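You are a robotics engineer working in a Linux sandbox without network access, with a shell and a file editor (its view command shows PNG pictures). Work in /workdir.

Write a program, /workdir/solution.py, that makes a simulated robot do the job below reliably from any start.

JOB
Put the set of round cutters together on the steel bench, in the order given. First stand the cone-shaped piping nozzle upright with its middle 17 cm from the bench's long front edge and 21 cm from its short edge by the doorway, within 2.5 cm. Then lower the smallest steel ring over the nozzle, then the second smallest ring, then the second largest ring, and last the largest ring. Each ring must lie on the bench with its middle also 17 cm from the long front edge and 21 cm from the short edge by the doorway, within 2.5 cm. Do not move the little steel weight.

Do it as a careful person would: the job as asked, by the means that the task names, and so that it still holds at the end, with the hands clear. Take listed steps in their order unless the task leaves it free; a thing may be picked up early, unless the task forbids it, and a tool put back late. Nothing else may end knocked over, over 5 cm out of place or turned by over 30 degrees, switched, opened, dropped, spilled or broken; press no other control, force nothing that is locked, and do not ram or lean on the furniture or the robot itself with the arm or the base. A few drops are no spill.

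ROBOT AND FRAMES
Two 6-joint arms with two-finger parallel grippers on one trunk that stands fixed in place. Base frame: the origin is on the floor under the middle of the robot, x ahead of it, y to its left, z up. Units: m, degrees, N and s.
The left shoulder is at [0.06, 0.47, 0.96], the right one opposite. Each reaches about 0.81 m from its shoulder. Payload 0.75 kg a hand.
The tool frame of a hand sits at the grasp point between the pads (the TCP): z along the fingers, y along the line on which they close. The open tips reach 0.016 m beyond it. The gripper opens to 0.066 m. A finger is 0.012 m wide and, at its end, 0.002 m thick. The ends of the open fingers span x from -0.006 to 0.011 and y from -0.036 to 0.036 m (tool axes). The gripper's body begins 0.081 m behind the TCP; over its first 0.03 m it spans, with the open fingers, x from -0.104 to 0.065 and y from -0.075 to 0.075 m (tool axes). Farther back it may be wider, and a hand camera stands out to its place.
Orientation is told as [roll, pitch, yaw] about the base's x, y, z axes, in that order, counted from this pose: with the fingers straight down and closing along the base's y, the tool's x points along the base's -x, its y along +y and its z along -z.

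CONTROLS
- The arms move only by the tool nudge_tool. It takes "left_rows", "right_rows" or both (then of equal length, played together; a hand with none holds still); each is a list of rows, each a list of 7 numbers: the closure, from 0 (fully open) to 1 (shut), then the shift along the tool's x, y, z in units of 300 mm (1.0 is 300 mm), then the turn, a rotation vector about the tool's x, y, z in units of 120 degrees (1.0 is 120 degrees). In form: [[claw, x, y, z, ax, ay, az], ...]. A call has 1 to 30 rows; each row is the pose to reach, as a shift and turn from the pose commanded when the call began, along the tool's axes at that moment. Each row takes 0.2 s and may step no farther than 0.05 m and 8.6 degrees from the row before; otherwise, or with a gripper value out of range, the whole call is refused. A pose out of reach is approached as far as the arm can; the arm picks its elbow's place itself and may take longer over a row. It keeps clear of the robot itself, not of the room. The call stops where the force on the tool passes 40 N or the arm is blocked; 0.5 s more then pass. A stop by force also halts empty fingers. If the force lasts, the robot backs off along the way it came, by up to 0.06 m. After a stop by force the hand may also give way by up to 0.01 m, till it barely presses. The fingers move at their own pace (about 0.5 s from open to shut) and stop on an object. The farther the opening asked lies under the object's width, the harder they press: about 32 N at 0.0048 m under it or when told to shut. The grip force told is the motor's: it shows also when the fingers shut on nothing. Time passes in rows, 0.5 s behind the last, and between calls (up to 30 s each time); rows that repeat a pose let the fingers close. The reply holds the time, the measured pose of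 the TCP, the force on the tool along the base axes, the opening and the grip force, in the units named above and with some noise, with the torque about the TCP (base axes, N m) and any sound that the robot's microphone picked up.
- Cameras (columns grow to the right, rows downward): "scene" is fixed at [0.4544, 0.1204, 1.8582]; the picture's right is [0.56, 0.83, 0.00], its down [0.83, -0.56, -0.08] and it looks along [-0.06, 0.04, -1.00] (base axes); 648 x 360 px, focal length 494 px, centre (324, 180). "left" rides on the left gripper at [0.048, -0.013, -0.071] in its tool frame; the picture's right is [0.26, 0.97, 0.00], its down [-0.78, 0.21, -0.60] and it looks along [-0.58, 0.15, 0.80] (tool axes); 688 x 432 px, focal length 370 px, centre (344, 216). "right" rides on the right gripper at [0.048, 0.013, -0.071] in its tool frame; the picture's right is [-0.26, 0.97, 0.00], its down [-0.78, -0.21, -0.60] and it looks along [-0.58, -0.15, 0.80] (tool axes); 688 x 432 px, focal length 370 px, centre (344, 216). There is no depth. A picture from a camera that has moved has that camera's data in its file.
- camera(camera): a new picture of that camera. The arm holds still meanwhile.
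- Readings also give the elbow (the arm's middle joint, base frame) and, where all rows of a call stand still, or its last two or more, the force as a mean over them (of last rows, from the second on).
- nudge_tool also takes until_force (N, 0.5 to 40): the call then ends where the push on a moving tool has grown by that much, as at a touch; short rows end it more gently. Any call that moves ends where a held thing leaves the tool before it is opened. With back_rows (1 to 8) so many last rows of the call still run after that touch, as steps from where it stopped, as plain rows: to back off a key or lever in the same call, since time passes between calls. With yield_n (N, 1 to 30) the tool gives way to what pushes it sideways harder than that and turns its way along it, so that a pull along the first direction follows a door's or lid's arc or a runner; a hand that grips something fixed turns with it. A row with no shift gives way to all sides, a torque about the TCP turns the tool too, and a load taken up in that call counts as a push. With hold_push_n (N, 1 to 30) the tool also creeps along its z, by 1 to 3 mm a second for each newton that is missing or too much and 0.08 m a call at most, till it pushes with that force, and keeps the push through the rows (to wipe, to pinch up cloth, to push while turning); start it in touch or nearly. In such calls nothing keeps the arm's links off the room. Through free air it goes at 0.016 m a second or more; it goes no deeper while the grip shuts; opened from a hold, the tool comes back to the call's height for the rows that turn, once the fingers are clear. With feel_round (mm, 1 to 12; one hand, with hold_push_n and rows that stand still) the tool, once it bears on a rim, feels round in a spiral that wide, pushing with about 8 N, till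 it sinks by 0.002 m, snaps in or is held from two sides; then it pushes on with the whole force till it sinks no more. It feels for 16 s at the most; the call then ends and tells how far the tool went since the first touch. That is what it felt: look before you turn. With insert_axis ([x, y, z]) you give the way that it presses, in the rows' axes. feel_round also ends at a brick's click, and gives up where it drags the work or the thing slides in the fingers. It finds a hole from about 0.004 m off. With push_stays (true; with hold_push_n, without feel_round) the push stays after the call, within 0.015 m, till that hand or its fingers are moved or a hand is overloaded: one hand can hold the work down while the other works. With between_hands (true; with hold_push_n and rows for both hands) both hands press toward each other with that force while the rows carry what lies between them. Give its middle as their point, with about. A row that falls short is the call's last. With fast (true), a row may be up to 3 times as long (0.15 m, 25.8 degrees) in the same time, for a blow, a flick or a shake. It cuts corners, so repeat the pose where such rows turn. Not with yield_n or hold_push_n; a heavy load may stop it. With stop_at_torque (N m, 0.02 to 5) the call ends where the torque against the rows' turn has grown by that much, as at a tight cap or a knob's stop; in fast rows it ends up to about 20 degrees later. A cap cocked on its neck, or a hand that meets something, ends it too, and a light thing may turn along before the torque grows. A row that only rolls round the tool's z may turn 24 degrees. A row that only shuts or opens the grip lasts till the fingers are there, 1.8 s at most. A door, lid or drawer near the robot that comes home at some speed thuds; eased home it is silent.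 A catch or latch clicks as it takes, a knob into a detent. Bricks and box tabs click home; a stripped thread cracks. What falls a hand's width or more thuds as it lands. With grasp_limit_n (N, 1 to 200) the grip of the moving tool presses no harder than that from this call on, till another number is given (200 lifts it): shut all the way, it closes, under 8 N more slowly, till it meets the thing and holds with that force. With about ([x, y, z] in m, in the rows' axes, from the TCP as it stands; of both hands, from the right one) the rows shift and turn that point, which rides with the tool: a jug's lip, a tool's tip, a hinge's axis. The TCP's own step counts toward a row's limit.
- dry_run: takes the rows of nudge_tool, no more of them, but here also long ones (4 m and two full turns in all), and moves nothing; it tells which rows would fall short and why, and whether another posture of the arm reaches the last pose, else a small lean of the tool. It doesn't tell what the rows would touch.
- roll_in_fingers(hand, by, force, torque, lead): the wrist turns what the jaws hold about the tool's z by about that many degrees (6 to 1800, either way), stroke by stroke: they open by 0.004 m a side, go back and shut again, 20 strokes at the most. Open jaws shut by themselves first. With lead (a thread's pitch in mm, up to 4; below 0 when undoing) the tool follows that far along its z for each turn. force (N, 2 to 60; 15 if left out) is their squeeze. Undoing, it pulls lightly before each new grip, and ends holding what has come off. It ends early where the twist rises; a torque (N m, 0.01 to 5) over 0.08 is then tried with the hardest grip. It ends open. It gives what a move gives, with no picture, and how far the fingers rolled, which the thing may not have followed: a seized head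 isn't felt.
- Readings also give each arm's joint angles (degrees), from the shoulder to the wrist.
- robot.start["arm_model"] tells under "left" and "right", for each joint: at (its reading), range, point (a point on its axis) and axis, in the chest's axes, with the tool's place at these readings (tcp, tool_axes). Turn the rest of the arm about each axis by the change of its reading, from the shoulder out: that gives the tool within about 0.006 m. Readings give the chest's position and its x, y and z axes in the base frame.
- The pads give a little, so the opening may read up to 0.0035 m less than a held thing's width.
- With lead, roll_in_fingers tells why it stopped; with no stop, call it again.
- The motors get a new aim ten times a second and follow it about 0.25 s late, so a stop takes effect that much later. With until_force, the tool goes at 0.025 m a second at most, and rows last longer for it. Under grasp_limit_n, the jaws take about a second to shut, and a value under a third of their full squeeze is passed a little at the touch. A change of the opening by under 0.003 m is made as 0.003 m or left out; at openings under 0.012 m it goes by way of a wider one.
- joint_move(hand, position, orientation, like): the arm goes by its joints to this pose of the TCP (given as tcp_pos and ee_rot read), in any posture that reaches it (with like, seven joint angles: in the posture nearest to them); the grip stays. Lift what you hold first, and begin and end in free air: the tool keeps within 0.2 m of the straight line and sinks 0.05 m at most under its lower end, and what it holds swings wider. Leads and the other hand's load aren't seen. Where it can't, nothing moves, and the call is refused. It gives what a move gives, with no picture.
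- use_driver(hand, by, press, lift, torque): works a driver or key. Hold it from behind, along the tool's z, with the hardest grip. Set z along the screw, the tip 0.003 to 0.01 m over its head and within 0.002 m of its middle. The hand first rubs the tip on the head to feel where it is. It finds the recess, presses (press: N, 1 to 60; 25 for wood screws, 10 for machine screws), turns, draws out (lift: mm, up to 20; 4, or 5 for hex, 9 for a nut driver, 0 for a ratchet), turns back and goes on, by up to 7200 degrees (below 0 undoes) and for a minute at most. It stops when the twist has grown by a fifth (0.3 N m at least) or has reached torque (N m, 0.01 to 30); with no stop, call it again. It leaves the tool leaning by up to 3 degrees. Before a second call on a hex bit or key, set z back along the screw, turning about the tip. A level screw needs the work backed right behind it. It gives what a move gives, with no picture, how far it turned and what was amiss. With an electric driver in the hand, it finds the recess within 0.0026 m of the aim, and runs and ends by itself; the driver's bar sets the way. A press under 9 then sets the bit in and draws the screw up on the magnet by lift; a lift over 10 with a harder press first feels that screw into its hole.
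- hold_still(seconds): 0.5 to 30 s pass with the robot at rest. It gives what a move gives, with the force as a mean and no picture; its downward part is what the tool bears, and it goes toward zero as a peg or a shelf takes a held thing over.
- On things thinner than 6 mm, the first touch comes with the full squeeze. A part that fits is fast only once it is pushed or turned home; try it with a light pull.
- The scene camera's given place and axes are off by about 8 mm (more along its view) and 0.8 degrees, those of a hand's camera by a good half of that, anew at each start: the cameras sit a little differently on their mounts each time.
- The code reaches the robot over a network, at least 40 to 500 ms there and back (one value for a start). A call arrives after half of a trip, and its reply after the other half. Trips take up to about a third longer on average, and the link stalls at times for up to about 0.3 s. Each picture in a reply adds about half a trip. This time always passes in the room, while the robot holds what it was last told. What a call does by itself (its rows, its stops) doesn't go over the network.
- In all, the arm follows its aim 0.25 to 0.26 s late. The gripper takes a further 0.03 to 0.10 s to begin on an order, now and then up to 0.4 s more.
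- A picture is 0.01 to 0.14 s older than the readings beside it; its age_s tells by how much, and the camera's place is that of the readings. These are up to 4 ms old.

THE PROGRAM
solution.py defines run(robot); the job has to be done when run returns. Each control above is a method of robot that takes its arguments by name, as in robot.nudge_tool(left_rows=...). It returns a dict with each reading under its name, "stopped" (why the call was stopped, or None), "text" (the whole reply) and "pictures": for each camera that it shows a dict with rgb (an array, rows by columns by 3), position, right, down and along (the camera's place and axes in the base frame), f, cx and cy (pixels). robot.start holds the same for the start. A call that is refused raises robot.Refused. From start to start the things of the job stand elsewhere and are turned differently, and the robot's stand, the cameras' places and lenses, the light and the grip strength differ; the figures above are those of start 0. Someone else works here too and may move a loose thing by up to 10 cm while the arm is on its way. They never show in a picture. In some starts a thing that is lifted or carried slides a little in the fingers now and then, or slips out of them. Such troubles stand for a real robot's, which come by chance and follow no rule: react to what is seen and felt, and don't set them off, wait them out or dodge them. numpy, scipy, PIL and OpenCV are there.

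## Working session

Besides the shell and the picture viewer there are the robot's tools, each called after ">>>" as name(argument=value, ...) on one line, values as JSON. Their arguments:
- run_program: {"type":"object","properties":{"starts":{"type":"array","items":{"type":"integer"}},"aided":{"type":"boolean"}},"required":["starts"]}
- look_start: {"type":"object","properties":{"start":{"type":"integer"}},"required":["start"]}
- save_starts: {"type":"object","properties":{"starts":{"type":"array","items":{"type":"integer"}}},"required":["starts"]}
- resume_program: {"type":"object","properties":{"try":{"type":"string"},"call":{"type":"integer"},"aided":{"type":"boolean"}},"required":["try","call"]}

Start 0 reads:
clock: 0.0
left_tcp_pos: [0.3122, 0.279, 1.1566]
left_ee_rot: [0.3, 0.3, -0.1]
left_wrist_force: [0.2, -0.3, 1.1]
left_wrist_torque: [0.07, 0.08, 0.01]
left_opening: 0.066
left_grasp_force: 0.1
left_joint angles: [37.1, -5.2, 0.0, 77.2, 0.0, 108.4, 37.0]
left_elbow: [0.0861, 0.4499, 1.264]
right_tcp_pos: [0.2881, -0.0368, 1.0918]
right_ee_rot: [-0.7, 0.3, 0.1]
right_wrist_force: [0.8, 1.7, 1.7]
right_wrist_torque: [-0.04, 0.01, 0.0]
right_opening: 0.066
right_grasp_force: 0.0
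right_joint angles: [62.2, 33.4, 0.0, 34.2, 0.0, 113.1, 62.1]
right_elbow: [0.16, -0.2802, 1.177]
chest position: [-0.0, 0.0, 0.96]
chest axes: [[1.0, 0.0, 0.0], [0.0, 1.0, 0.0], [0.0, 0.0, 1.0]]
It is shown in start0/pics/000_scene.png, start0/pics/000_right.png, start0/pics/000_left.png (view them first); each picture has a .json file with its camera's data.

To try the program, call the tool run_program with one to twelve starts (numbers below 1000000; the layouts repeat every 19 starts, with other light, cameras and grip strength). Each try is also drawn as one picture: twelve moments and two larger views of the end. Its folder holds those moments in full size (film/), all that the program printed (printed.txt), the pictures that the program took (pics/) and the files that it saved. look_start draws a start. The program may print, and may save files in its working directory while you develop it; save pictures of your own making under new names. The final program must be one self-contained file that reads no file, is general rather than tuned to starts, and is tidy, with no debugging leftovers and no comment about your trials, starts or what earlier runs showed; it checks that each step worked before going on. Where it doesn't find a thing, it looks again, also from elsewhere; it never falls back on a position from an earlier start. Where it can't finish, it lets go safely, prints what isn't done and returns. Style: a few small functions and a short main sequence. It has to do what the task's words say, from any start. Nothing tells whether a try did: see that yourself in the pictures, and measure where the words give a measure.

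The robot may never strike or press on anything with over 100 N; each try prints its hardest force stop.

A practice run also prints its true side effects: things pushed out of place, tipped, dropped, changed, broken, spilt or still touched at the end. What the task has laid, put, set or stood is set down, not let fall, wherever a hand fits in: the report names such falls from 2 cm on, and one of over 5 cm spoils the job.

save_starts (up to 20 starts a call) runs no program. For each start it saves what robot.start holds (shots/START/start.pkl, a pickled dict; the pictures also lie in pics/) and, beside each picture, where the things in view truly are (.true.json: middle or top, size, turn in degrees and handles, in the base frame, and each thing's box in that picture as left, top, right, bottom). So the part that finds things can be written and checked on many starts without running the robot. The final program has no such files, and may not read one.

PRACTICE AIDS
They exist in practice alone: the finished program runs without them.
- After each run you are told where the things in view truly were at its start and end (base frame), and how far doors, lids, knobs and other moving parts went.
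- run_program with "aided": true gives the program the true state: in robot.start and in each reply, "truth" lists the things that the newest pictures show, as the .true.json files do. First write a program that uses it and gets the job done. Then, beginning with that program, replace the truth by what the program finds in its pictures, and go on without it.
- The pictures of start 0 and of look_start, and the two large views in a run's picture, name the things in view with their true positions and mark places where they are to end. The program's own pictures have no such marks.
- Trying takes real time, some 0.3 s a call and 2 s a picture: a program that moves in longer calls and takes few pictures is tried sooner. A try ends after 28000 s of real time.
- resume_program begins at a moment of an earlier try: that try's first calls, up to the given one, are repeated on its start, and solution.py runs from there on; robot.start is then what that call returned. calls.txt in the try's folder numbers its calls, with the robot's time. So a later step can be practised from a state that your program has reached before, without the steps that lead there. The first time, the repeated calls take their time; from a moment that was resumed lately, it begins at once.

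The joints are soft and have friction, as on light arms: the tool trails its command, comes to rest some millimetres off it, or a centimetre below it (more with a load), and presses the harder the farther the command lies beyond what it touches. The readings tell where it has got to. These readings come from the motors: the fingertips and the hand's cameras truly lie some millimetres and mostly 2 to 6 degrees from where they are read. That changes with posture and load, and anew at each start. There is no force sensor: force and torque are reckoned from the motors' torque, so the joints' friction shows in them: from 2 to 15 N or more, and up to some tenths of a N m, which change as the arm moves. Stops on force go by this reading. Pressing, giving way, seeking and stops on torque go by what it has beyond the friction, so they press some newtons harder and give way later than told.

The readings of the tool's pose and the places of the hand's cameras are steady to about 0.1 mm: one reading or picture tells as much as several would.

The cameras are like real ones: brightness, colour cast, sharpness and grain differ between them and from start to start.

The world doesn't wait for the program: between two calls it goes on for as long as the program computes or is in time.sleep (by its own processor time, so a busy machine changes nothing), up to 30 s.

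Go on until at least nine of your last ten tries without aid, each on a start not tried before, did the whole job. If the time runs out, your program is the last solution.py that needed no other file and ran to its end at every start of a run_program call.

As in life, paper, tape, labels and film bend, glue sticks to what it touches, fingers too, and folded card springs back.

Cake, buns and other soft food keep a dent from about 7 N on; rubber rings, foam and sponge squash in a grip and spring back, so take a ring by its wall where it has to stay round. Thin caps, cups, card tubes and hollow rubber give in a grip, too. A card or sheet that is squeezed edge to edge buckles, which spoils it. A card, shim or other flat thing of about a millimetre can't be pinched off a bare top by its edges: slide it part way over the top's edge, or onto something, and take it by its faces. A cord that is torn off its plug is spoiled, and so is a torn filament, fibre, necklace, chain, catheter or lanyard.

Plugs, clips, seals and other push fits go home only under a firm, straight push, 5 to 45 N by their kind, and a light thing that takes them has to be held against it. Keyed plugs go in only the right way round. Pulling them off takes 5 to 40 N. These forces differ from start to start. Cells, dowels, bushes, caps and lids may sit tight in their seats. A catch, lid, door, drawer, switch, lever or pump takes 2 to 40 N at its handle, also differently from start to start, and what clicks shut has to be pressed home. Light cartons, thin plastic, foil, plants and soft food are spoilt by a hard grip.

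```bash
cd /workdir; ls -laR . | head -50; cat start0/pics/*.json; nproc; python3 -V
```

```text
.:
total 16
drwxr-xr-x  4 agent agent 4096 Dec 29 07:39 .
drwxr-xr-x 22 root  root  4096 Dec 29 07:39 ..
drwxr-xr-x  2 agent agent 4096 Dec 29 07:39 pics
drwxr-xr-x  3 agent agent 4096 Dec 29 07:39 start0

./pics:
total 8
drwxr-xr-x 2 agent agent 4096 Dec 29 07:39 .
drwxr-xr-x 4 agent agent 4096 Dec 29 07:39 ..

./start0:
total 12
drwxr-xr-x 3 agent agent 4096 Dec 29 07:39 .
drwxr-xr-x 4 agent agent 4096 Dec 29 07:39 ..
drwxr-xr-x 2 agent agent 4096 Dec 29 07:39 pics

./start0/pics:
total 1172
drwxr-xr-x 2 agent agent   4096 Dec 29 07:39 .
drwxr-xr-x 3 agent agent   4096 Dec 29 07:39 ..
-rw-r--r-- 1 agent agent    196 Jan  1  1970 000_left.json
-rw-r--r-- 1 agent agent 441455 Jan  1  1970 000_left.png
-rw-r--r-- 1 agent agent    199 Jan  1  1970 000_right.json
-rw-r--r-- 1 agent agent 411548 Jan  1  1970 000_right.png
-rw-r--r-- 1 agent agent    193 Jan  1  1970 000_scene.json
-rw-r--r-- 1 agent agent 321218 Jan  1  1970 000_scene.png
{"position": [0.2642, 0.266, 1.2282], "right": [-0.2543, 0.9671, 0.0064], "down": [0.7794, 0.2011, 0.5934], "along": [0.5726, 0.1559, -0.8048], "f": 370.3, "cx": 344.0, "cy": 216.0, "age_s": 0.11}{"position": [0.2408, -0.0219, 1.1628], "right": [0.2554, 0.9667, -0.0132], "down": [0.7795, -0.1977, 0.5944], "along": [0.5721, -0.162, -0.804], "f": 370.3, "cx": 344.0, "cy": 216.0, "age_s": 0.126}{"position": [0.4544, 0.1204, 1.8582], "right": [0.56, 0.8285, 0.0], "down": [0.8261, -0.5584, -0.076], "along": [-0.063, 0.0426, -0.9971], "f": 494.5, "cx": 324.0, "cy": 180.0, "age_s": 0.101}2
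Python 3.13.15
```

View /workdir/start0/pics/000_scene.png

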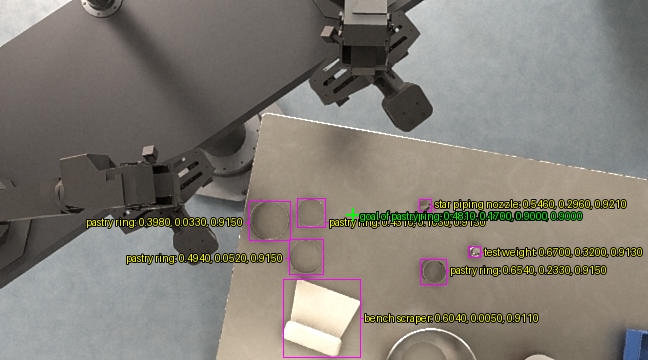

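View /workdir/start0/pics/000_right.png

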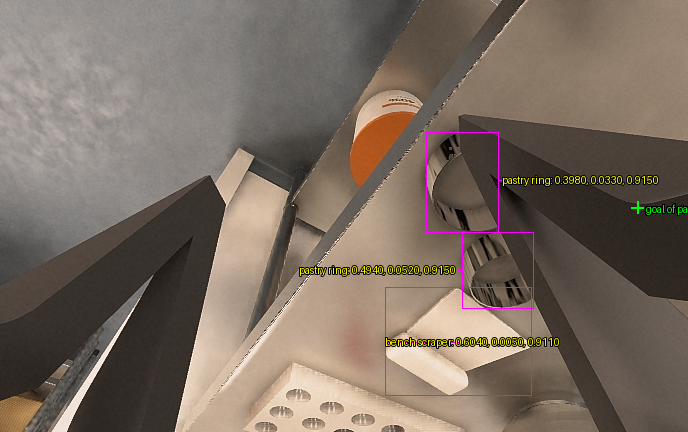

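View /workdir/start0/pics/000_left.png

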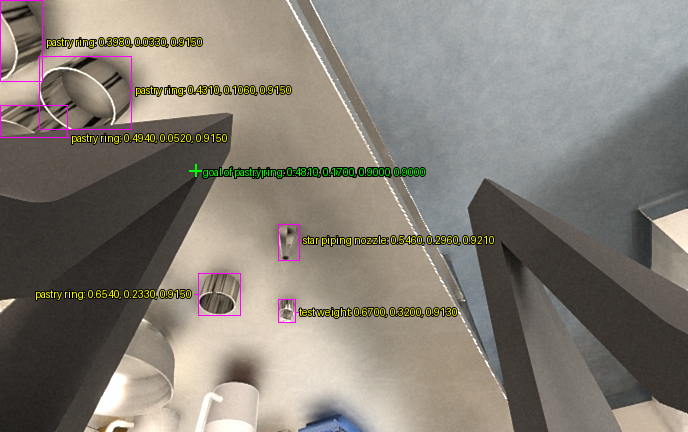

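>>> save_starts(starts=[0,1,2,3,4,5,6,7,8,9,10,11,12,13,14,15,16,17,18,19])

```text
shots/0: start.pkl, pics/000_scene.true.json, pics/000_right.true.json, pics/000_left.true.json
shots/1: start.pkl, pics/000_scene.true.json, pics/000_right.true.json, pics/000_left.true.json
shots/2: start.pkl, pics/000_scene.true.json, pics/000_right.true.json, pics/000_left.true.json
shots/3: start.pkl, pics/000_scene.true.json, pics/000_right.true.json, pics/000_left.true.json
shots/4: start.pkl, pics/000_scene.true.json, pics/000_right.true.json, pics/000_left.true.json
shots/5: start.pkl, pics/000_scene.true.json, pics/000_right.true.json, pics/000_left.true.json
shots/6: start.pkl, pics/000_scene.true.json, pics/000_right.true.json, pics/000_left.true.json
shots/7: start.pkl, pics/000_scene.true.json, pics/000_right.true.json, pics/000_left.true.json
shots/8: start.pkl, pics/000_scene.true.json, pics/000_right.true.json, pics/000_left.true.json
shots/9: start.pkl, pics/000_scene.true.json, pics/000_right.true.json, pics/000_left.true.json
shots/10: start.pkl, pics/000_scene.true.json, pics/000_right.true.json, pics/000_left.true.json
shots/11: start.pkl, pics/000_scene.true.json, pics/000_right.true.json, pics/000_left.true.json
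shots/12: start.pkl, pics/000_scene.true.json, pics/000_right.true.json, pics/000_left.true.json
shots/13: start.pkl, pics/000_scene.true.json, pics/000_right.true.json, pics/000_left.true.json
shots/14: start.pkl, pics/000_scene.true.json, pics/000_right.true.json, pics/000_left.true.json
shots/15: start.pkl, pics/000_scene.true.json, pics/000_right.true.json, pics/000_left.true.json
shots/16: start.pkl, pics/000_scene.true.json, pics/000_right.true.json, pics/000_left.true.json
shots/17: start.pkl, pics/000_scene.true.json, pics/000_right.true.json, pics/000_left.true.json
shots/18: start.pkl, pics/000_scene.true.json, pics/000_right.true.json, pics/000_left.true.json
shots/19: start.pkl, pics/000_scene.true.json, pics/000_right.true.json, pics/000_left.true.json
```

>>> look_start(start=1)

```text
clock: 0.0
left_tcp_pos: [0.3605, 0.3646, 1.1462]
left_ee_rot: [0.1, 0.4, -0.1]
left_wrist_force: [0.5, -1.0, 0.9]
left_wrist_torque: [-0.01, 0.05, 0.0]
left_opening: 0.066
left_grasp_force: 0.1
left_joint angles: [19.3, -5.4, 0.0, 79.6, 0.1, 106.2, 19.2]
left_elbow: [0.0891, 0.4599, 1.2642]
right_tcp_pos: [0.289, -0.0278, 1.092]
right_ee_rot: [-0.7, 0.3, 0.2]
right_wrist_force: [-0.3, -0.2, -0.3]
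right_wrist_torque: [0.01, 0.0, 0.01]
right_opening: 0.066
right_grasp_force: 0.1
right_joint angles: [62.6, 37.7, 0.0, 26.5, 0.0, 116.6, 62.4]
right_elbow: [0.1657, -0.2651, 1.1611]
chest position: [0.0001, -0.0001, 0.96]
chest axes: [[1.0, 0.0, 0.0], [0.0, 1.0, 0.0], [0.0, 0.0, 1.0]]
pictures: runs/002_start1/pics/000_scene.png, runs/002_start1/pics/000_right.png, runs/002_start1/pics/000_left.png
```

```bash
cd /workdir; ls -R shots/0 runs; cat shots/0/pics/*.true.json; python3 -c "
import pickle
d=pickle.load(open('shots/0/start.pkl','rb'))
for k,v in d.items():
    if k=='pictures':
        for c,p in v.items(): print(c,{a:(b if a!='rgb' else b.shape) for a,b in p.items()})
    else: print(k,':',v)
"
```

```text
runs:
002_start1

runs/002_start1:
pics

runs/002_start1/pics:
000_left.json
000_left.png
000_right.json
000_right.png
000_scene.json
000_scene.png

shots/0:
pics
start.pkl

shots/0/pics:
000_left.json
000_left.png
000_left.true.json
000_right.json
000_right.png
000_right.true.json
000_scene.json
000_scene.png
000_scene.true.json
{"time_s": 0.0, "things": [{"name": "star piping nozzle", "centre": [0.546, 0.296, 0.921], "size": [0.024, 0.024, 0.042], "yaw": -176.0, "tilt": 0, "foot_top_z": [0.9, 0.942], "box": [278, 224, 299, 260]}, {"name": "main bench", "top": [1.039, 0.403, 0.9], "size": [0.76, 1.48], "yaw": -45.0}, {"name": "pastry ring", "centre": [0.654, 0.233, 0.915], "size": [0.044, 0.042, 0.03], "yaw": 44.0, "tilt": 0, "foot_top_z": [0.9, 0.93], "box": [198, 273, 240, 315]}, {"name": "pastry ring", "centre": [0.431, 0.106, 0.915], "size": [0.054, 0.051, 0.03], "yaw": -43.0, "tilt": 0, "foot_top_z": [0.9, 0.93], "box": [39, 56, 131, 129]}, {"name": "pastry ring", "centre": [0.494, 0.052, 0.915], "size": [0.064, 0.061, 0.03], "yaw": 42.0, "tilt": 0,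 "foot_top_z": [0.9, 0.93], "box": [0, 105, 67, 137]}, {"name": "pastry ring", "centre": [0.398, 0.033, 0.915], "size": [0.074, 0.07, 0.03], "yaw": -45.0, "tilt": 0, "foot_top_z": [0.9, 0.93], "box": [0, 0, 42, 81]}, {"name": "bench scraper", "centre": [0.604, 0.005, 0.911], "size": [0.112, 0.128, 0.022], "yaw": -55.0, "tilt": 0, "foot_top_z": [0.9, 0.922]}, {"name": "test weight", "centre": [0.67, 0.32, 0.913], "size": [0.02, 0.02, 0.027], "yaw": -45.0, "tilt": 0, "foot_top_z": [0.9, 0.927], "box": [278, 299, 295, 322]}]}{"time_s": 0.0, "things": [{"name": "star piping nozzle", "centre": [0.546, 0.296, 0.921], "size": [0.024, 0.024, 0.042], "yaw": -176.0, "tilt": 0, "foot_top_z": [0.9, 0.942]}, {"name": "main bench", "top": [1.039, 0.403, 0.9], "size": [0.76, 1.48], "yaw": -45.0}, {"name": "pastry ring", "centre": [0.654, 0.233, 0.915], "size": [0.044, 0.042, 0.03], "yaw": 44.0, "tilt": 0, "foot_top_z": [0.9, 0.93]}, {"name": "pastry ring", "centre": [0.431, 0.106, 0.915], "size": [0.054, 0.051, 0.03], "yaw": -43.0, "tilt": 0, "foot_top_z": [0.9, 0.93]}, {"name": "pastry ring", "centre": [0.494, 0.052, 0.915], "size": [0.064, 0.061, 0.03], "yaw": 42.0, "tilt": 0, "foot_top_z": [0.9, 0.93], "box": [462, 232, 533, 308]}, {"name": "pastry ring", "centre": [0.398, 0.033, 0.915], "size": [0.074, 0.07, 0.03], "yaw": -45.0, "tilt": 0, "foot_top_z": [0.9, 0.93], "box": [426, 132, 498, 232]}, {"name": "bench scraper", "centre": [0.604, 0.005, 0.911], "size": [0.112, 0.128, 0.022], "yaw": -55.0, "tilt": 0, "foot_top_z": [0.9, 0.922], "box": [385, 287, 531, 395]}, {"name": "test weight", "centre": [0.67, 0.32, 0.913], "size": [0.02, 0.02, 0.027], "yaw": -45.0, "tilt": 0, "foot_top_z": [0.9, 0.927]}]}{"time_s": 0.0, "things": [{"name": "star piping nozzle", "centre": [0.546, 0.296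, 0.921], "size": [0.024, 0.024, 0.042], "yaw": -176.0, "tilt": 0, "foot_top_z": [0.9, 0.942], "box": [419, 199, 431, 211]}, {"name": "main bench", "top": [1.039, 0.403, 0.9], "size": [0.76, 1.48], "yaw": -45.0}, {"name": "pastry ring", "centre": [0.654, 0.233, 0.915], "size": [0.044, 0.042, 0.03], "yaw": 44.0, "tilt": 0, "foot_top_z": [0.9, 0.93], "box": [420, 259, 446, 284]}, {"name": "pastry ring", "centre": [0.431, 0.106, 0.915], "size": [0.054, 0.051, 0.03], "yaw": -43.0, "tilt": 0, "foot_top_z": [0.9, 0.93], "box": [297, 198, 325, 227]}, {"name": "pastry ring", "centre": [0.494, 0.052, 0.915], "size": [0.064, 0.061, 0.03], "yaw": 42.0, "tilt": 0, "foot_top_z": [0.9, 0.93], "box": [289, 239, 323, 274]}, {"name": "pastry ring", "centre": [0.398, 0.033, 0.915], "size": [0.074, 0.07, 0.03], "yaw": -45.0, "tilt": 0, "foot_top_z": [0.9, 0.93], "box": [249, 201, 290, 240]}, {"name": "bench scraper", "centre": [0.604, 0.005, 0.911], "size": [0.112, 0.128, 0.022], "yaw": -55.0, "tilt": 0, "foot_top_z": [0.9, 0.922], "box": [283, 279, 360, 357]}, {"name": "test weight", "centre": [0.67, 0.32, 0.913], "size": [0.02, 0.02, 0.027], "yaw": -45.0, "tilt": 0, "foot_top_z": [0.9, 0.927], "box": [468, 246, 480, 257]}]}stopped : None
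text : clock: 0.0
left_tcp_pos: [0.3122, 0.279, 1.1566]
left_ee_rot: [0.3, 0.3, -0.1]
left_wrist_force: [0.2, -0.3, 1.1]
left_wrist_torque: [0.07, 0.08, 0.01]
left_opening: 0.066
left_grasp_force: 0.1
left_joint angles: [37.1, -5.2, 0.0, 77.2, 0.0, 108.4, 37.0]
left_elbow: [0.0861, 0.4499, 1.264]
right_tcp_pos: [0.2881, -0.0368, 1.0918]
right_ee_rot: [-0.7, 0.3, 0.1]
right_wrist_force: [0.8, 1.7, 1.7]
right_wrist_torque: [-0.04, 0.01, 0.0]
right_opening: 0.066
right_grasp_force: 0.0
right_joint angles: [62.2, 33.4, 0.0, 34.2, 0.0, 113.1, 62.1]
right_elbow: [0.16, -0.2802, 1.177]
chest position: [-0.0, 0.0, 0.96]
chest axes: [[1.0, 0.0, 0.0], [0.0, 1.0, 0.0], [0.0, 0.0, 1.0]]
clock : 0.0
left_tcp_pos : [0.3122, 0.279, 1.1566]
left_ee_rot : [0.3, 0.3, -0.1]
left_wrist_force : [0.2, -0.3, 1.1]
left_wrist_torque : [0.07, 0.08, 0.01]
left_opening : 0.066
left_grasp_force : 0.1
left_joint angles : [37.1, -5.2, 0.0, 77.2, 0.0, 108.4, 37.0]
left_elbow : [0.0861, 0.4499, 1.264]
right_tcp_pos : [0.2881, -0.0368, 1.0918]
right_ee_rot : [-0.7, 0.3, 0.1]
right_wrist_force : [0.8, 1.7, 1.7]
right_wrist_torque : [-0.04, 0.01, 0.0]
right_opening : 0.066
right_grasp_force : 0.0
right_joint angles : [62.2, 33.4, 0.0, 34.2, 0.0, 113.1, 62.1]
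right_elbow : [0.16, -0.2802, 1.177]
chest position : [-0.0, 0.0, 0.96]
chest axes : [[1.0, 0.0, 0.0], [0.0, 1.0, 0.0], [0.0, 0.0, 1.0]]
scene {'position': array([0.4544, 0.1204, 1.8582]), 'right': array([0.56  , 0.8285, 0.    ]), 'down': array([ 0.8261, -0.5584, -0.076 ]), 'along': array([-0.063 ,  0.0426, -0.9971]), 'f': 494.5, 'cx': 324.0, 'cy': 180.0, 'age_s': 0.101, 'rgb': (360, 648, 3)}
right {'position': array([ 0.2408, -0.0219,  1.1628]), 'right': array([ 0.2554,  0.9667, -0.0132]), 'down': array([ 0.7795, -0.1977,  0.5944]), 'along': array([ 0.5721, -0.162 , -0.804 ]), 'f': 370.3, 'cx': 344.0, 'cy': 216.0, 'age_s': 0.126, 'rgb': (432, 688, 3)}
left {'position': array([0.2642, 0.266 , 1.2282]), 'right': array([-0.2543,  0.9671,  0.0064]), 'down': array([0.7794, 0.2011, 0.5934]), 'along': array([ 0.5726,  0.1559, -0.8048]), 'f': 370.3, 'cx': 344.0, 'cy': 216.0, 'age_s': 0.11, 'rgb': (432, 688, 3)}
arm_model : {'left': {'at': [37.11, -5.16, 0.0, 77.22, 0.0, 108.36, 36.98], 'range': [[-175.0, 175.0], [-104.0, 70.0], [0.0, 0.0], [2.0, 178.0], [-175.0, 175.0], [-105.0, 126.0], [-175.0, 175.0]], 'point': [[0.06, 0.47, -0.048], [0.06, 0.47, 0.0], [0.06, 0.47, 0.0], [0.0858, 0.4505, 0.3041], [0.2375, 0.3357, 0.3657], [0.3134, 0.2783, 0.3965], [0.3128, 0.2788, 0.2918]], 'axis': [[0.0, 0.0, -1.0], [0.6033, 0.7975, 0.0], [0.0, 0.0, 0.0], [0.6033, 0.7975, 0.0], [-0.7587, 0.574, -0.308], [0.6033, 0.7975, -0.0001], [0.006, -0.0044, 1.0]], 'slides': [False, False, False, False, False, False, False], 'tcp': [0.3123, 0.2792, 0.1968], 'tool_axes': [[-1.0, 0.0014, 0.0052], [0.0015, 1.0, 0.0044], [-0.0052, 0.0044, -1.0]]}, 'right': {'at': [62.23, 33.45, 0.0, 34.23, 0.01, 113.14, 62.14], 'range': [[-175.0, 175.0], [-104.0, 70.0], [0.0, 0.0], [2.0, 178.0], [-175.0, 175.0], [-105.0, 126.0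], [-175.0, 175.0]], 'point': [[0.06, -0.47, -0.0481], [0.06, -0.47, 0.0], [0.06, -0.47, 0.0], [0.1602, -0.2797, 0.2175], [0.2464, -0.116, 0.2935], [0.2895, -0.0342, 0.3314], [0.2888, -0.0355, 0.2267]], 'axis': [[0.0, 0.0, 1.0], [-0.8849, 0.4659, 0.0], [0.0, 0.0, 0.0], [-0.8849, 0.4659, 0.0], [0.431, 0.8185, 0.3798], [-0.8849, 0.4658, 0.0001], [-0.0067, -0.0126, -0.9999]], 'slides': [False, False, False, False, False, False, False], 'tcp': [0.2882, -0.0367, 0.1317], 'tool_axes': [[-1.0, -0.0009, 0.006], [-0.001, 0.9999, -0.0126], [-0.0059, -0.0126, -0.9999]]}}
```

```bash
cd /workdir; python3 -c "
from PIL import Image, ImageDraw
import pickle
for g in range(0,20,10):
    W=Image.new('RGB',(648*2,360*5))
    for i in range(10):
        d=pickle.load(open(f'shots/{g+i}/start.pkl','rb'))
        im=Image.fromarray(d['pictures']['scene']['rgb']); ImageDraw.Draw(im).text((5,5),str(g+i),fill=(255,255,0))
        W.paste(im,((i%2)*648,(i//2)*360))
    W.save(f'pics/scenes{g}.png')
"
```

```text
(no output)
```

View /workdir/pics/scenes0.png

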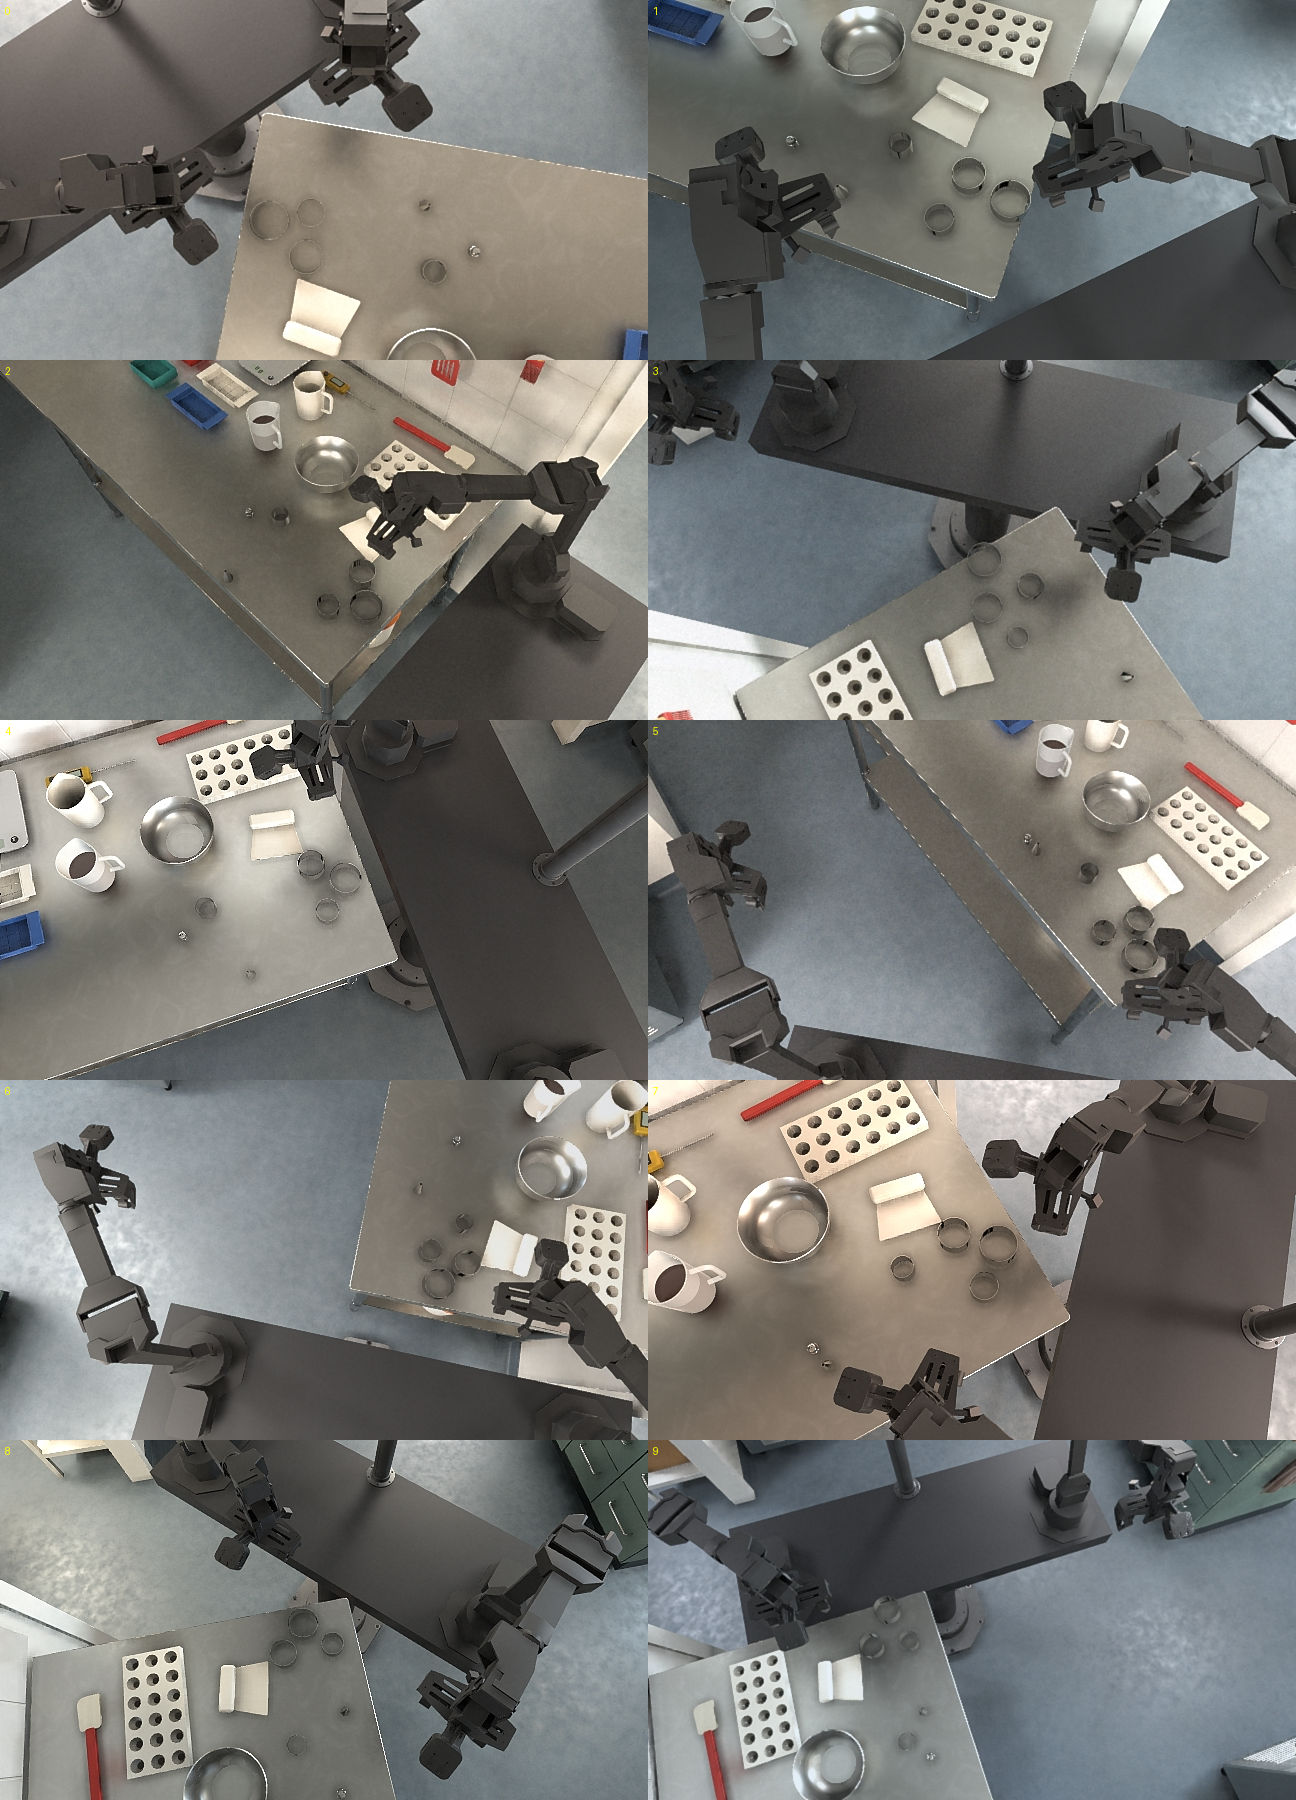

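View /workdir/pics/scenes10.png

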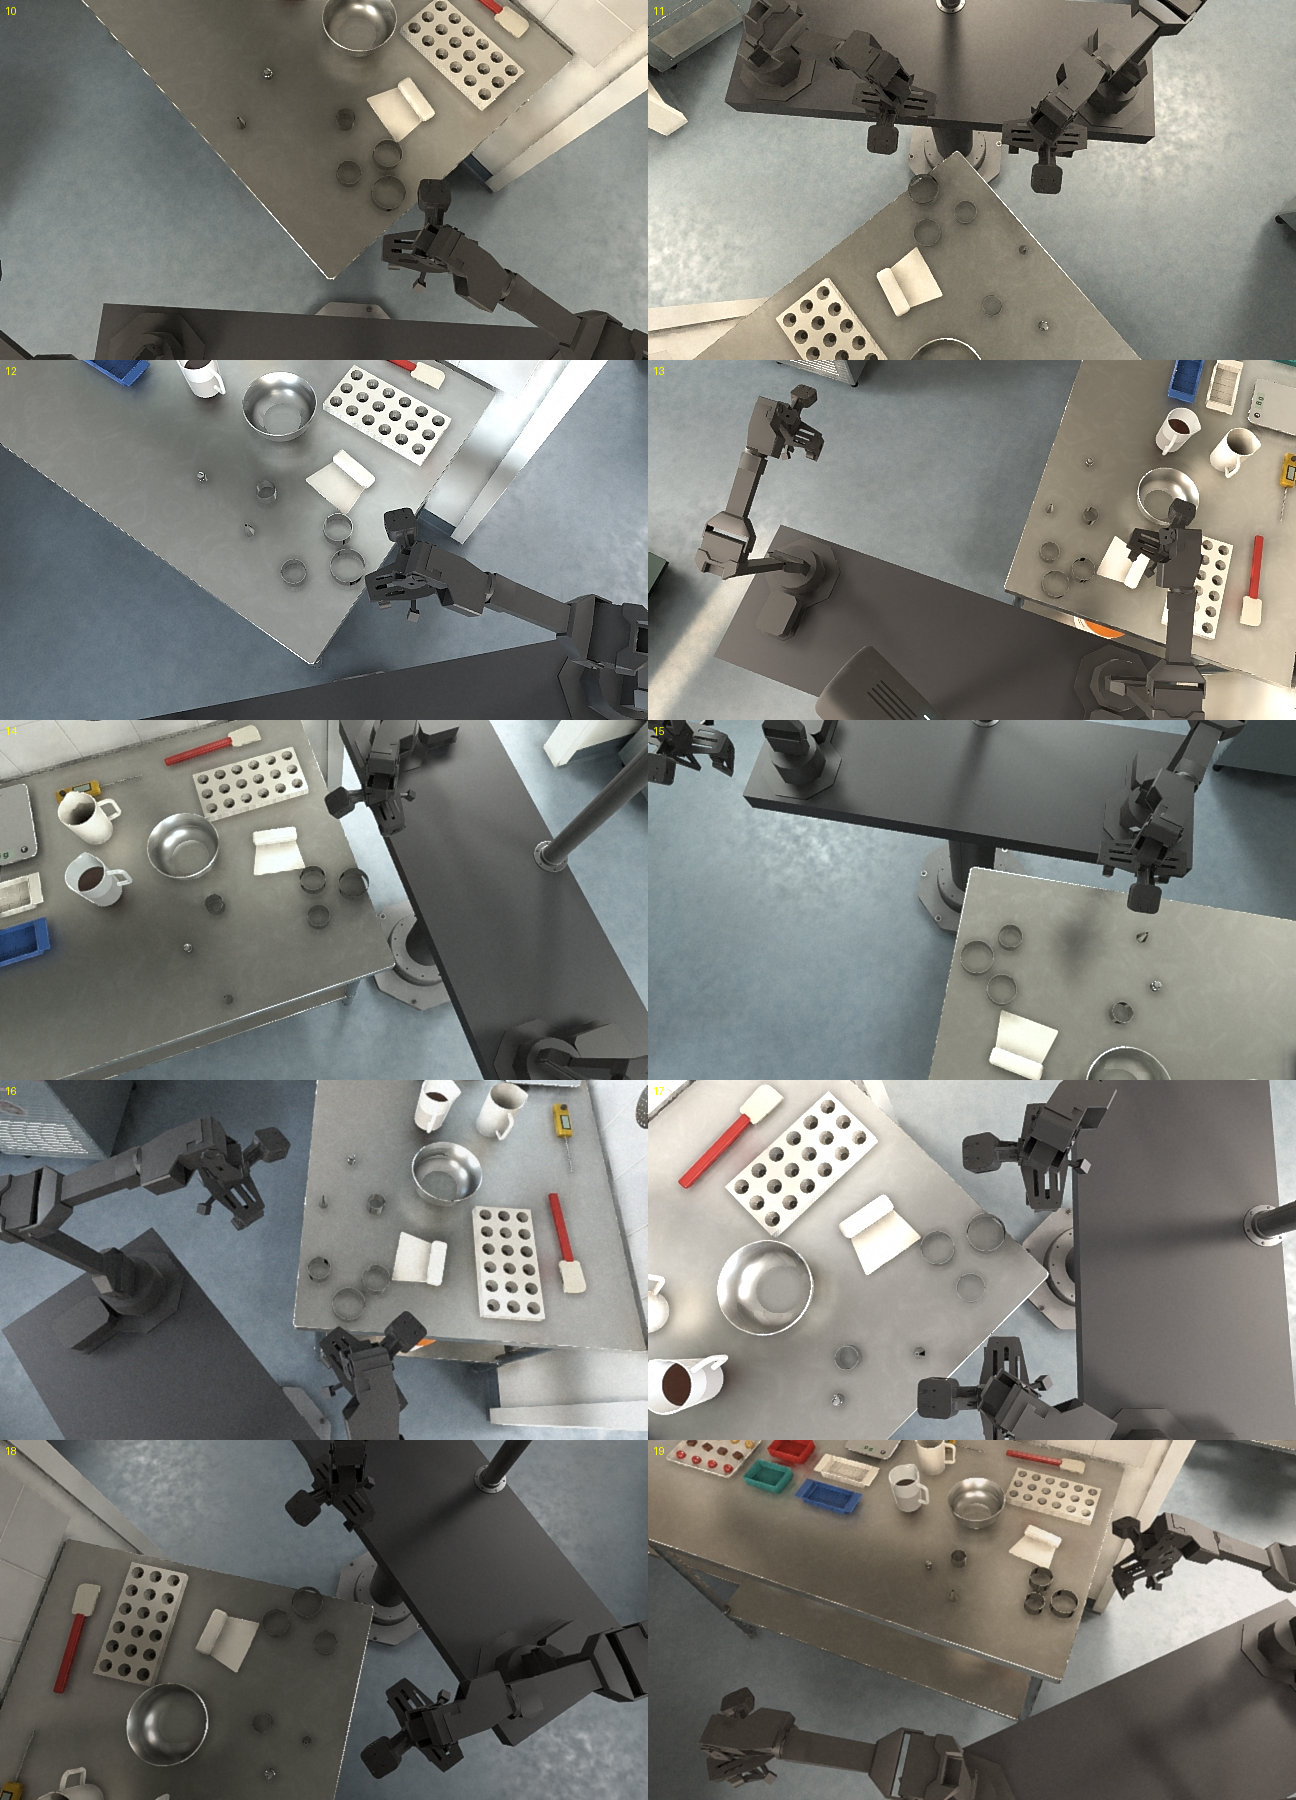

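```bash
cd /workdir; python3 -c "
import json,pickle,numpy as np
for s in range(20):
    t=json.load(open(f'shots/{s}/pics/000_scene.true.json'))['things']
    d=pickle.load(open(f'shots/{s}/start.pkl','rb'))
    print(s, d['left_tcp_pos'],d['right_tcp_pos'],d['pictures']['scene']['position'],d['pictures']['scene']['f'],d['pictures']['left']['f'])
    for o in t: print('   ',o['name'][:12],o.get('centre',o.get('top')),o['size'],o['yaw'],o.get('tilt'), 'box' in o)
" > truth.txt; head -60 truth.txt; grep -c . truth.txt; grep 'main b' truth.txt; grep 'star p' truth.txt; grep -v '^ ' truth.txt
```

```text
0 [0.3122, 0.279, 1.1566] [0.2881, -0.0368, 1.0918] [0.4544 0.1204 1.8582] 494.5 370.3
    star piping  [0.546, 0.296, 0.921] [0.024, 0.024, 0.042] -176.0 0 True
    main bench [1.039, 0.403, 0.9] [0.76, 1.48] -45.0 None False
    pastry ring [0.654, 0.233, 0.915] [0.044, 0.042, 0.03] 44.0 0 True
    pastry ring [0.431, 0.106, 0.915] [0.054, 0.051, 0.03] -43.0 0 True
    pastry ring [0.494, 0.052, 0.915] [0.064, 0.061, 0.03] 42.0 0 True
    pastry ring [0.398, 0.033, 0.915] [0.074, 0.07, 0.03] -45.0 0 True
    bench scrape [0.604, 0.005, 0.911] [0.112, 0.128, 0.022] -55.0 0 True
    test weight [0.67, 0.32, 0.913] [0.02, 0.02, 0.027] -45.0 0 True
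1 [0.3605, 0.3646, 1.1462] [0.289, -0.0278, 1.092] [0.1056 0.2319 1.7767] 494.5 370.3
    star piping  [0.513, 0.316, 0.921] [0.024, 0.024, 0.042] -28.0 0 True
    main bench [1.039, 0.403, 0.9] [0.76, 1.48] -45.0 None False
    pastry ring [0.554, 0.179, 0.915] [0.044, 0.042, 0.03] -152.0 0 True
    pastry ring [0.383, 0.171, 0.915] [0.054, 0.051, 0.03] -45.0 0 True
    pastry ring [0.44, 0.086, 0.915] [0.064, 0.061, 0.03] 116.0 0 True
    pastry ring [0.361, 0.038, 0.915] [0.074, 0.07, 0.03] 136.0 0 True
    bench scrape [0.586, 0.054, 0.911] [0.112, 0.128, 0.022] -55.0 0 True
    test weight [0.652, 0.369, 0.913] [0.02, 0.02, 0.027] -45.0 0 True
2 [0.3605, 0.6773, 1.078] [0.3086, -0.1742, 1.0934] [0.0437 0.288  1.9882] 494.5 370.3
    star piping  [0.601, 0.077, 0.921] [0.024, 0.024, 0.042] -15.0 0 True
    main bench [1.02, -0.3, 0.9] [0.76, 1.48] -90.0 None False
    pastry ring [0.631, -0.129, 0.915] [0.044, 0.042, 0.03] -41.0 0 True
    pastry ring [0.37, -0.032, 0.915] [0.054, 0.051, 0.03] -90.0 0 True
    pastry ring [0.37, -0.152, 0.915] [0.064, 0.061, 0.03] -90.0 0 True
    pastry ring [0.305, -0.092, 0.915] [0.074, 0.07, 0.03] -90.0 0 True
    bench scrape [0.431, -0.258, 0.911] [0.112, 0.128, 0.022] -100.0 0 True
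    dome bonbon  [0.44, -0.462, 0.912] [0.275, 0.135, 0.024] 180.0 0 True
    mixing bowl [0.64, -0.312, 0.938] [0.17, 0.166, 0.076] 180.0 0 True
    test weight [0.7, -0.082, 0.913] [0.02, 0.02, 0.027] -90.0 0 True
3 [0.3226, 0.2669, 1.0943] [0.3003, -0.4699, 1.1585] [0.6159 0.0617 1.9671] 487.4 370.3
    star piping  [0.513, 0.388, 0.921] [0.024, 0.024, 0.042] 108.0 0 True
    pastry ring [0.491, 0.152, 0.915] [0.044, 0.042, 0.03] -164.0 0 True
    pastry ring [0.379, 0.154, 0.915] [0.054, 0.051, 0.03] 38.0 0 True
    pastry ring [0.448, 0.076, 0.915] [0.064, 0.061, 0.03] -45.0 0 True
    pastry ring [0.349, 0.046, 0.915] [0.074, 0.07, 0.03] 46.0 0 True
    test weight [0.631, 0.359, 0.913] [0.02, 0.02, 0.027] -45.0 0 False
    bench scrape [0.566, 0.044, 0.911] [0.112, 0.128, 0.022] -55.0 0 True
4 [0.3719, 0.66, 1.0823] [0.3226, -0.2661, 1.1314] [0.466  0.2079 2.0164] 494.5 370.3
    star piping  [0.58, 0.024, 0.921] [0.024, 0.024, 0.042] 96.0 0 True
    main bench [1.02, -0.3, 0.9] [0.76, 1.48] -90.0 None False
    pastry ring [0.633, -0.154, 0.915] [0.044, 0.042, 0.03] -129.0 0 True
    pastry ring [0.37, -0.057, 0.915] [0.054, 0.051, 0.03] -90.0 0 True
    pastry ring [0.37, -0.177, 0.915] [0.064, 0.061, 0.03] -90.0 0 True
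    pastry ring [0.305, -0.117, 0.915] [0.074, 0.07, 0.03] -90.0 0 True
    bench scrape [0.431, -0.283, 0.911] [0.112, 0.128, 0.022] -100.0 0 True
    dome bonbon  [0.44, -0.487, 0.912] [0.275, 0.135, 0.024] 180.0 0 True
    mixing bowl [0.64, -0.337, 0.938] [0.17, 0.166, 0.076] 180.0 0 True
5 [0.3559, 0.6841, 1.0817] [0.2644, -0.1192, 1.0938] [0.0188 0.1641 1.9499] 483.1 370.3
    star piping  [0.685, 0.11, 0.921] [0.024, 0.024, 0.042] 120.0 0 True
    pastry ring [0.636, -0.023, 0.915] [0.044, 0.042, 0.03] 1.0 0 True
    pastry ring [0.484, -0.066, 0.915] [0.054, 0.051, 0.03] 164.0 0 True
    pastry ring [0.528, -0.146, 0.915] [0.064, 0.061, 0.03] -45.0 0 True
    pastry ring [0.44, -0.15, 0.915] [0.074, 0.07, 0.03] -45.0 0 True
    bench scrape [0.646, -0.178, 0.911] [0.112, 0.128, 0.022] -55.0 0 True
6 [0.355, 0.6852, 1.0793] [0.3009, -0.1867, 1.094] [0.123  0.1745 1.9355] 413.2 370.3
    star piping  [0.594, 0.023, 0.921] [0.024, 0.024, 0.042] -39.0 0 True
    pastry ring [0.522, -0.103, 0.915] [0.044, 0.042, 0.03] 144.0 0 True
    pastry ring [0.434, -0.031, 0.915] [0.054, 0.051, 0.03] 10.0 0 True
    pastry ring [0.42, -0.124, 0.915] [0.064, 0.061, 0.03] -90.0 0 True
    pastry ring [0.355, -0.064, 0.915] [0.074, 0.07, 0.03] -90.0 0 True
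171
    main bench [1.039, 0.403, 0.9] [0.76, 1.48] -45.0 None False
    main bench [1.039, 0.403, 0.9] [0.76, 1.48] -45.0 None False
    main bench [1.02, -0.3, 0.9] [0.76, 1.48] -90.0 None False
    main bench [1.02, -0.3, 0.9] [0.76, 1.48] -90.0 None False
    main bench [1.039, 0.403, 0.9] [0.76, 1.48] -45.0 None False
    main bench [0.97, -0.5, 0.9] [0.76, 1.48] -90.0 None False
    main bench [1.07, -0.25, 0.9] [0.76, 1.48] -90.0 None False
    main bench [1.039, 0.403, 0.9] [0.76, 1.48] -45.0 None False
    star piping  [0.546, 0.296, 0.921] [0.024, 0.024, 0.042] -176.0 0 True
    star piping  [0.513, 0.316, 0.921] [0.024, 0.024, 0.042] -28.0 0 True
    star piping  [0.601, 0.077, 0.921] [0.024, 0.024, 0.042] -15.0 0 True
    star piping  [0.513, 0.388, 0.921] [0.024, 0.024, 0.042] 108.0 0 True
    star piping  [0.58, 0.024, 0.921] [0.024, 0.024, 0.042] 96.0 0 True
    star piping  [0.685, 0.11, 0.921] [0.024, 0.024, 0.042] 120.0 0 True
    star piping  [0.594, 0.023, 0.921] [0.024, 0.024, 0.042] -39.0 0 True
    star piping  [0.586, 0.319, 0.921] [0.024, 0.024, 0.042] 99.0 0 True
    star piping  [0.459, 0.291, 0.921] [0.024, 0.024, 0.042] 55.0 0 True
    star piping  [0.535, -0.154, 0.921] [0.024, 0.024, 0.042] 167.0 0 True
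    star piping  [0.588, 0.328, 0.921] [0.024, 0.024, 0.042] -178.0 0 True
    star piping  [0.52, 0.252, 0.921] [0.024, 0.024, 0.042] 101.0 0 True
    star piping  [0.525, 0.229, 0.921] [0.024, 0.024, 0.042] -152.0 0 True
    star piping  [0.468, -0.152, 0.921] [0.024, 0.024, 0.042] -109.0 0 True
    star piping  [0.693, 0.102, 0.921] [0.024, 0.024, 0.042] 112.0 0 True
    star piping  [0.407, 0.465, 0.921] [0.024, 0.024, 0.042] -124.0 0 True
    star piping  [0.54, 0.332, 0.921] [0.024, 0.024, 0.042] -115.0 0 True
    star piping  [0.499, 0.256, 0.921] [0.024, 0.024, 0.042] -15.0 0 True
    star piping  [0.588, 0.322, 0.921] [0.024, 0.024, 0.042] -35.0 0 True
    star piping  [0.546, 0.296, 0.921] [0.024, 0.024, 0.042] -176.0 0 True
0 [0.3122, 0.279, 1.1566] [0.2881, -0.0368, 1.0918] [0.4544 0.1204 1.8582] 494.5 370.3
1 [0.3605, 0.3646, 1.1462] [0.289, -0.0278, 1.092] [0.1056 0.2319 1.7767] 494.5 370.3
2 [0.3605, 0.6773, 1.078] [0.3086, -0.1742, 1.0934] [0.0437 0.288  1.9882] 494.5 370.3
3 [0.3226, 0.2669, 1.0943] [0.3003, -0.4699, 1.1585] [0.6159 0.0617 1.9671] 487.4 370.3
4 [0.3719, 0.66, 1.0823] [0.3226, -0.2661, 1.1314] [0.466  0.2079 2.0164] 494.5 370.3
5 [0.3559, 0.6841, 1.0817] [0.2644, -0.1192, 1.0938] [0.0188 0.1641 1.9499] 483.1 370.3
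6 [0.355, 0.6852, 1.0793] [0.3009, -0.1867, 1.094] [0.123  0.1745 1.9355] 413.2 370.3
7 [0.365, 0.332, 1.094] [0.289, -0.0214, 1.0947] [0.3242 0.3123 1.8282] 494.5 370.3
8 [0.3853, 0.4453, 1.1237] [0.2895, -0.0261, 1.0921] [0.5475 0.2867 1.8167] 379.9 370.3
9 [0.3006, 0.4702, 1.1501] [0.2788, -0.3118, 1.1544] [ 0.6203 -0.0616  1.9153] 367.6 370.3
10 [0.2177, 0.6878, 1.1479] [0.2859, -0.0495, 1.0918] [0.1836 0.1202 1.9574] 494.5 370.3
11 [0.3395, 0.2446, 1.0939] [0.2886, -0.0302, 1.0916] [0.6005 0.1398 1.8324] 385.7 370.3
12 [0.2157, 0.6888, 1.1152] [0.2862, -0.0461, 1.0798] [0.1255 0.1126 1.9287] 494.5 370.3
13 [0.3005, 0.4706, 1.1578] [0.3021, -0.3987, 1.1715] [-0.1102 -0.1316  2.2366] 494.5 370.3
14 [0.347, 0.6954, 1.077] [0.2628, -0.1234, 1.0932] [0.5369 0.3242 2.0413] 494.5 370.3
15 [0.3518, 0.3709, 1.0944] [0.3009, -0.4696, 1.1581] [0.7641 0.1384 1.9552] 480.8 370.3
16 [0.316, 0.3176, 1.1612] [0.2877, -0.0372, 1.0921] [ 0.2022 -0.0468  1.7989] 400.5 370.3
17 [0.358, 0.2979, 1.0941] [0.289, -0.026, 1.0919] [0.3976 0.2004 1.8619] 494.5 370.3
18 [0.3883, 0.3835, 1.0939] [0.2881, -0.0355, 1.0921] [0.5119 0.2732 1.8371] 395.2 370.3
19 [0.2464, 0.7842, 1.0802] [0.2863, -0.0488, 1.0923] [-0.0326  0.4839  1.9246] 430.8 370.3
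```

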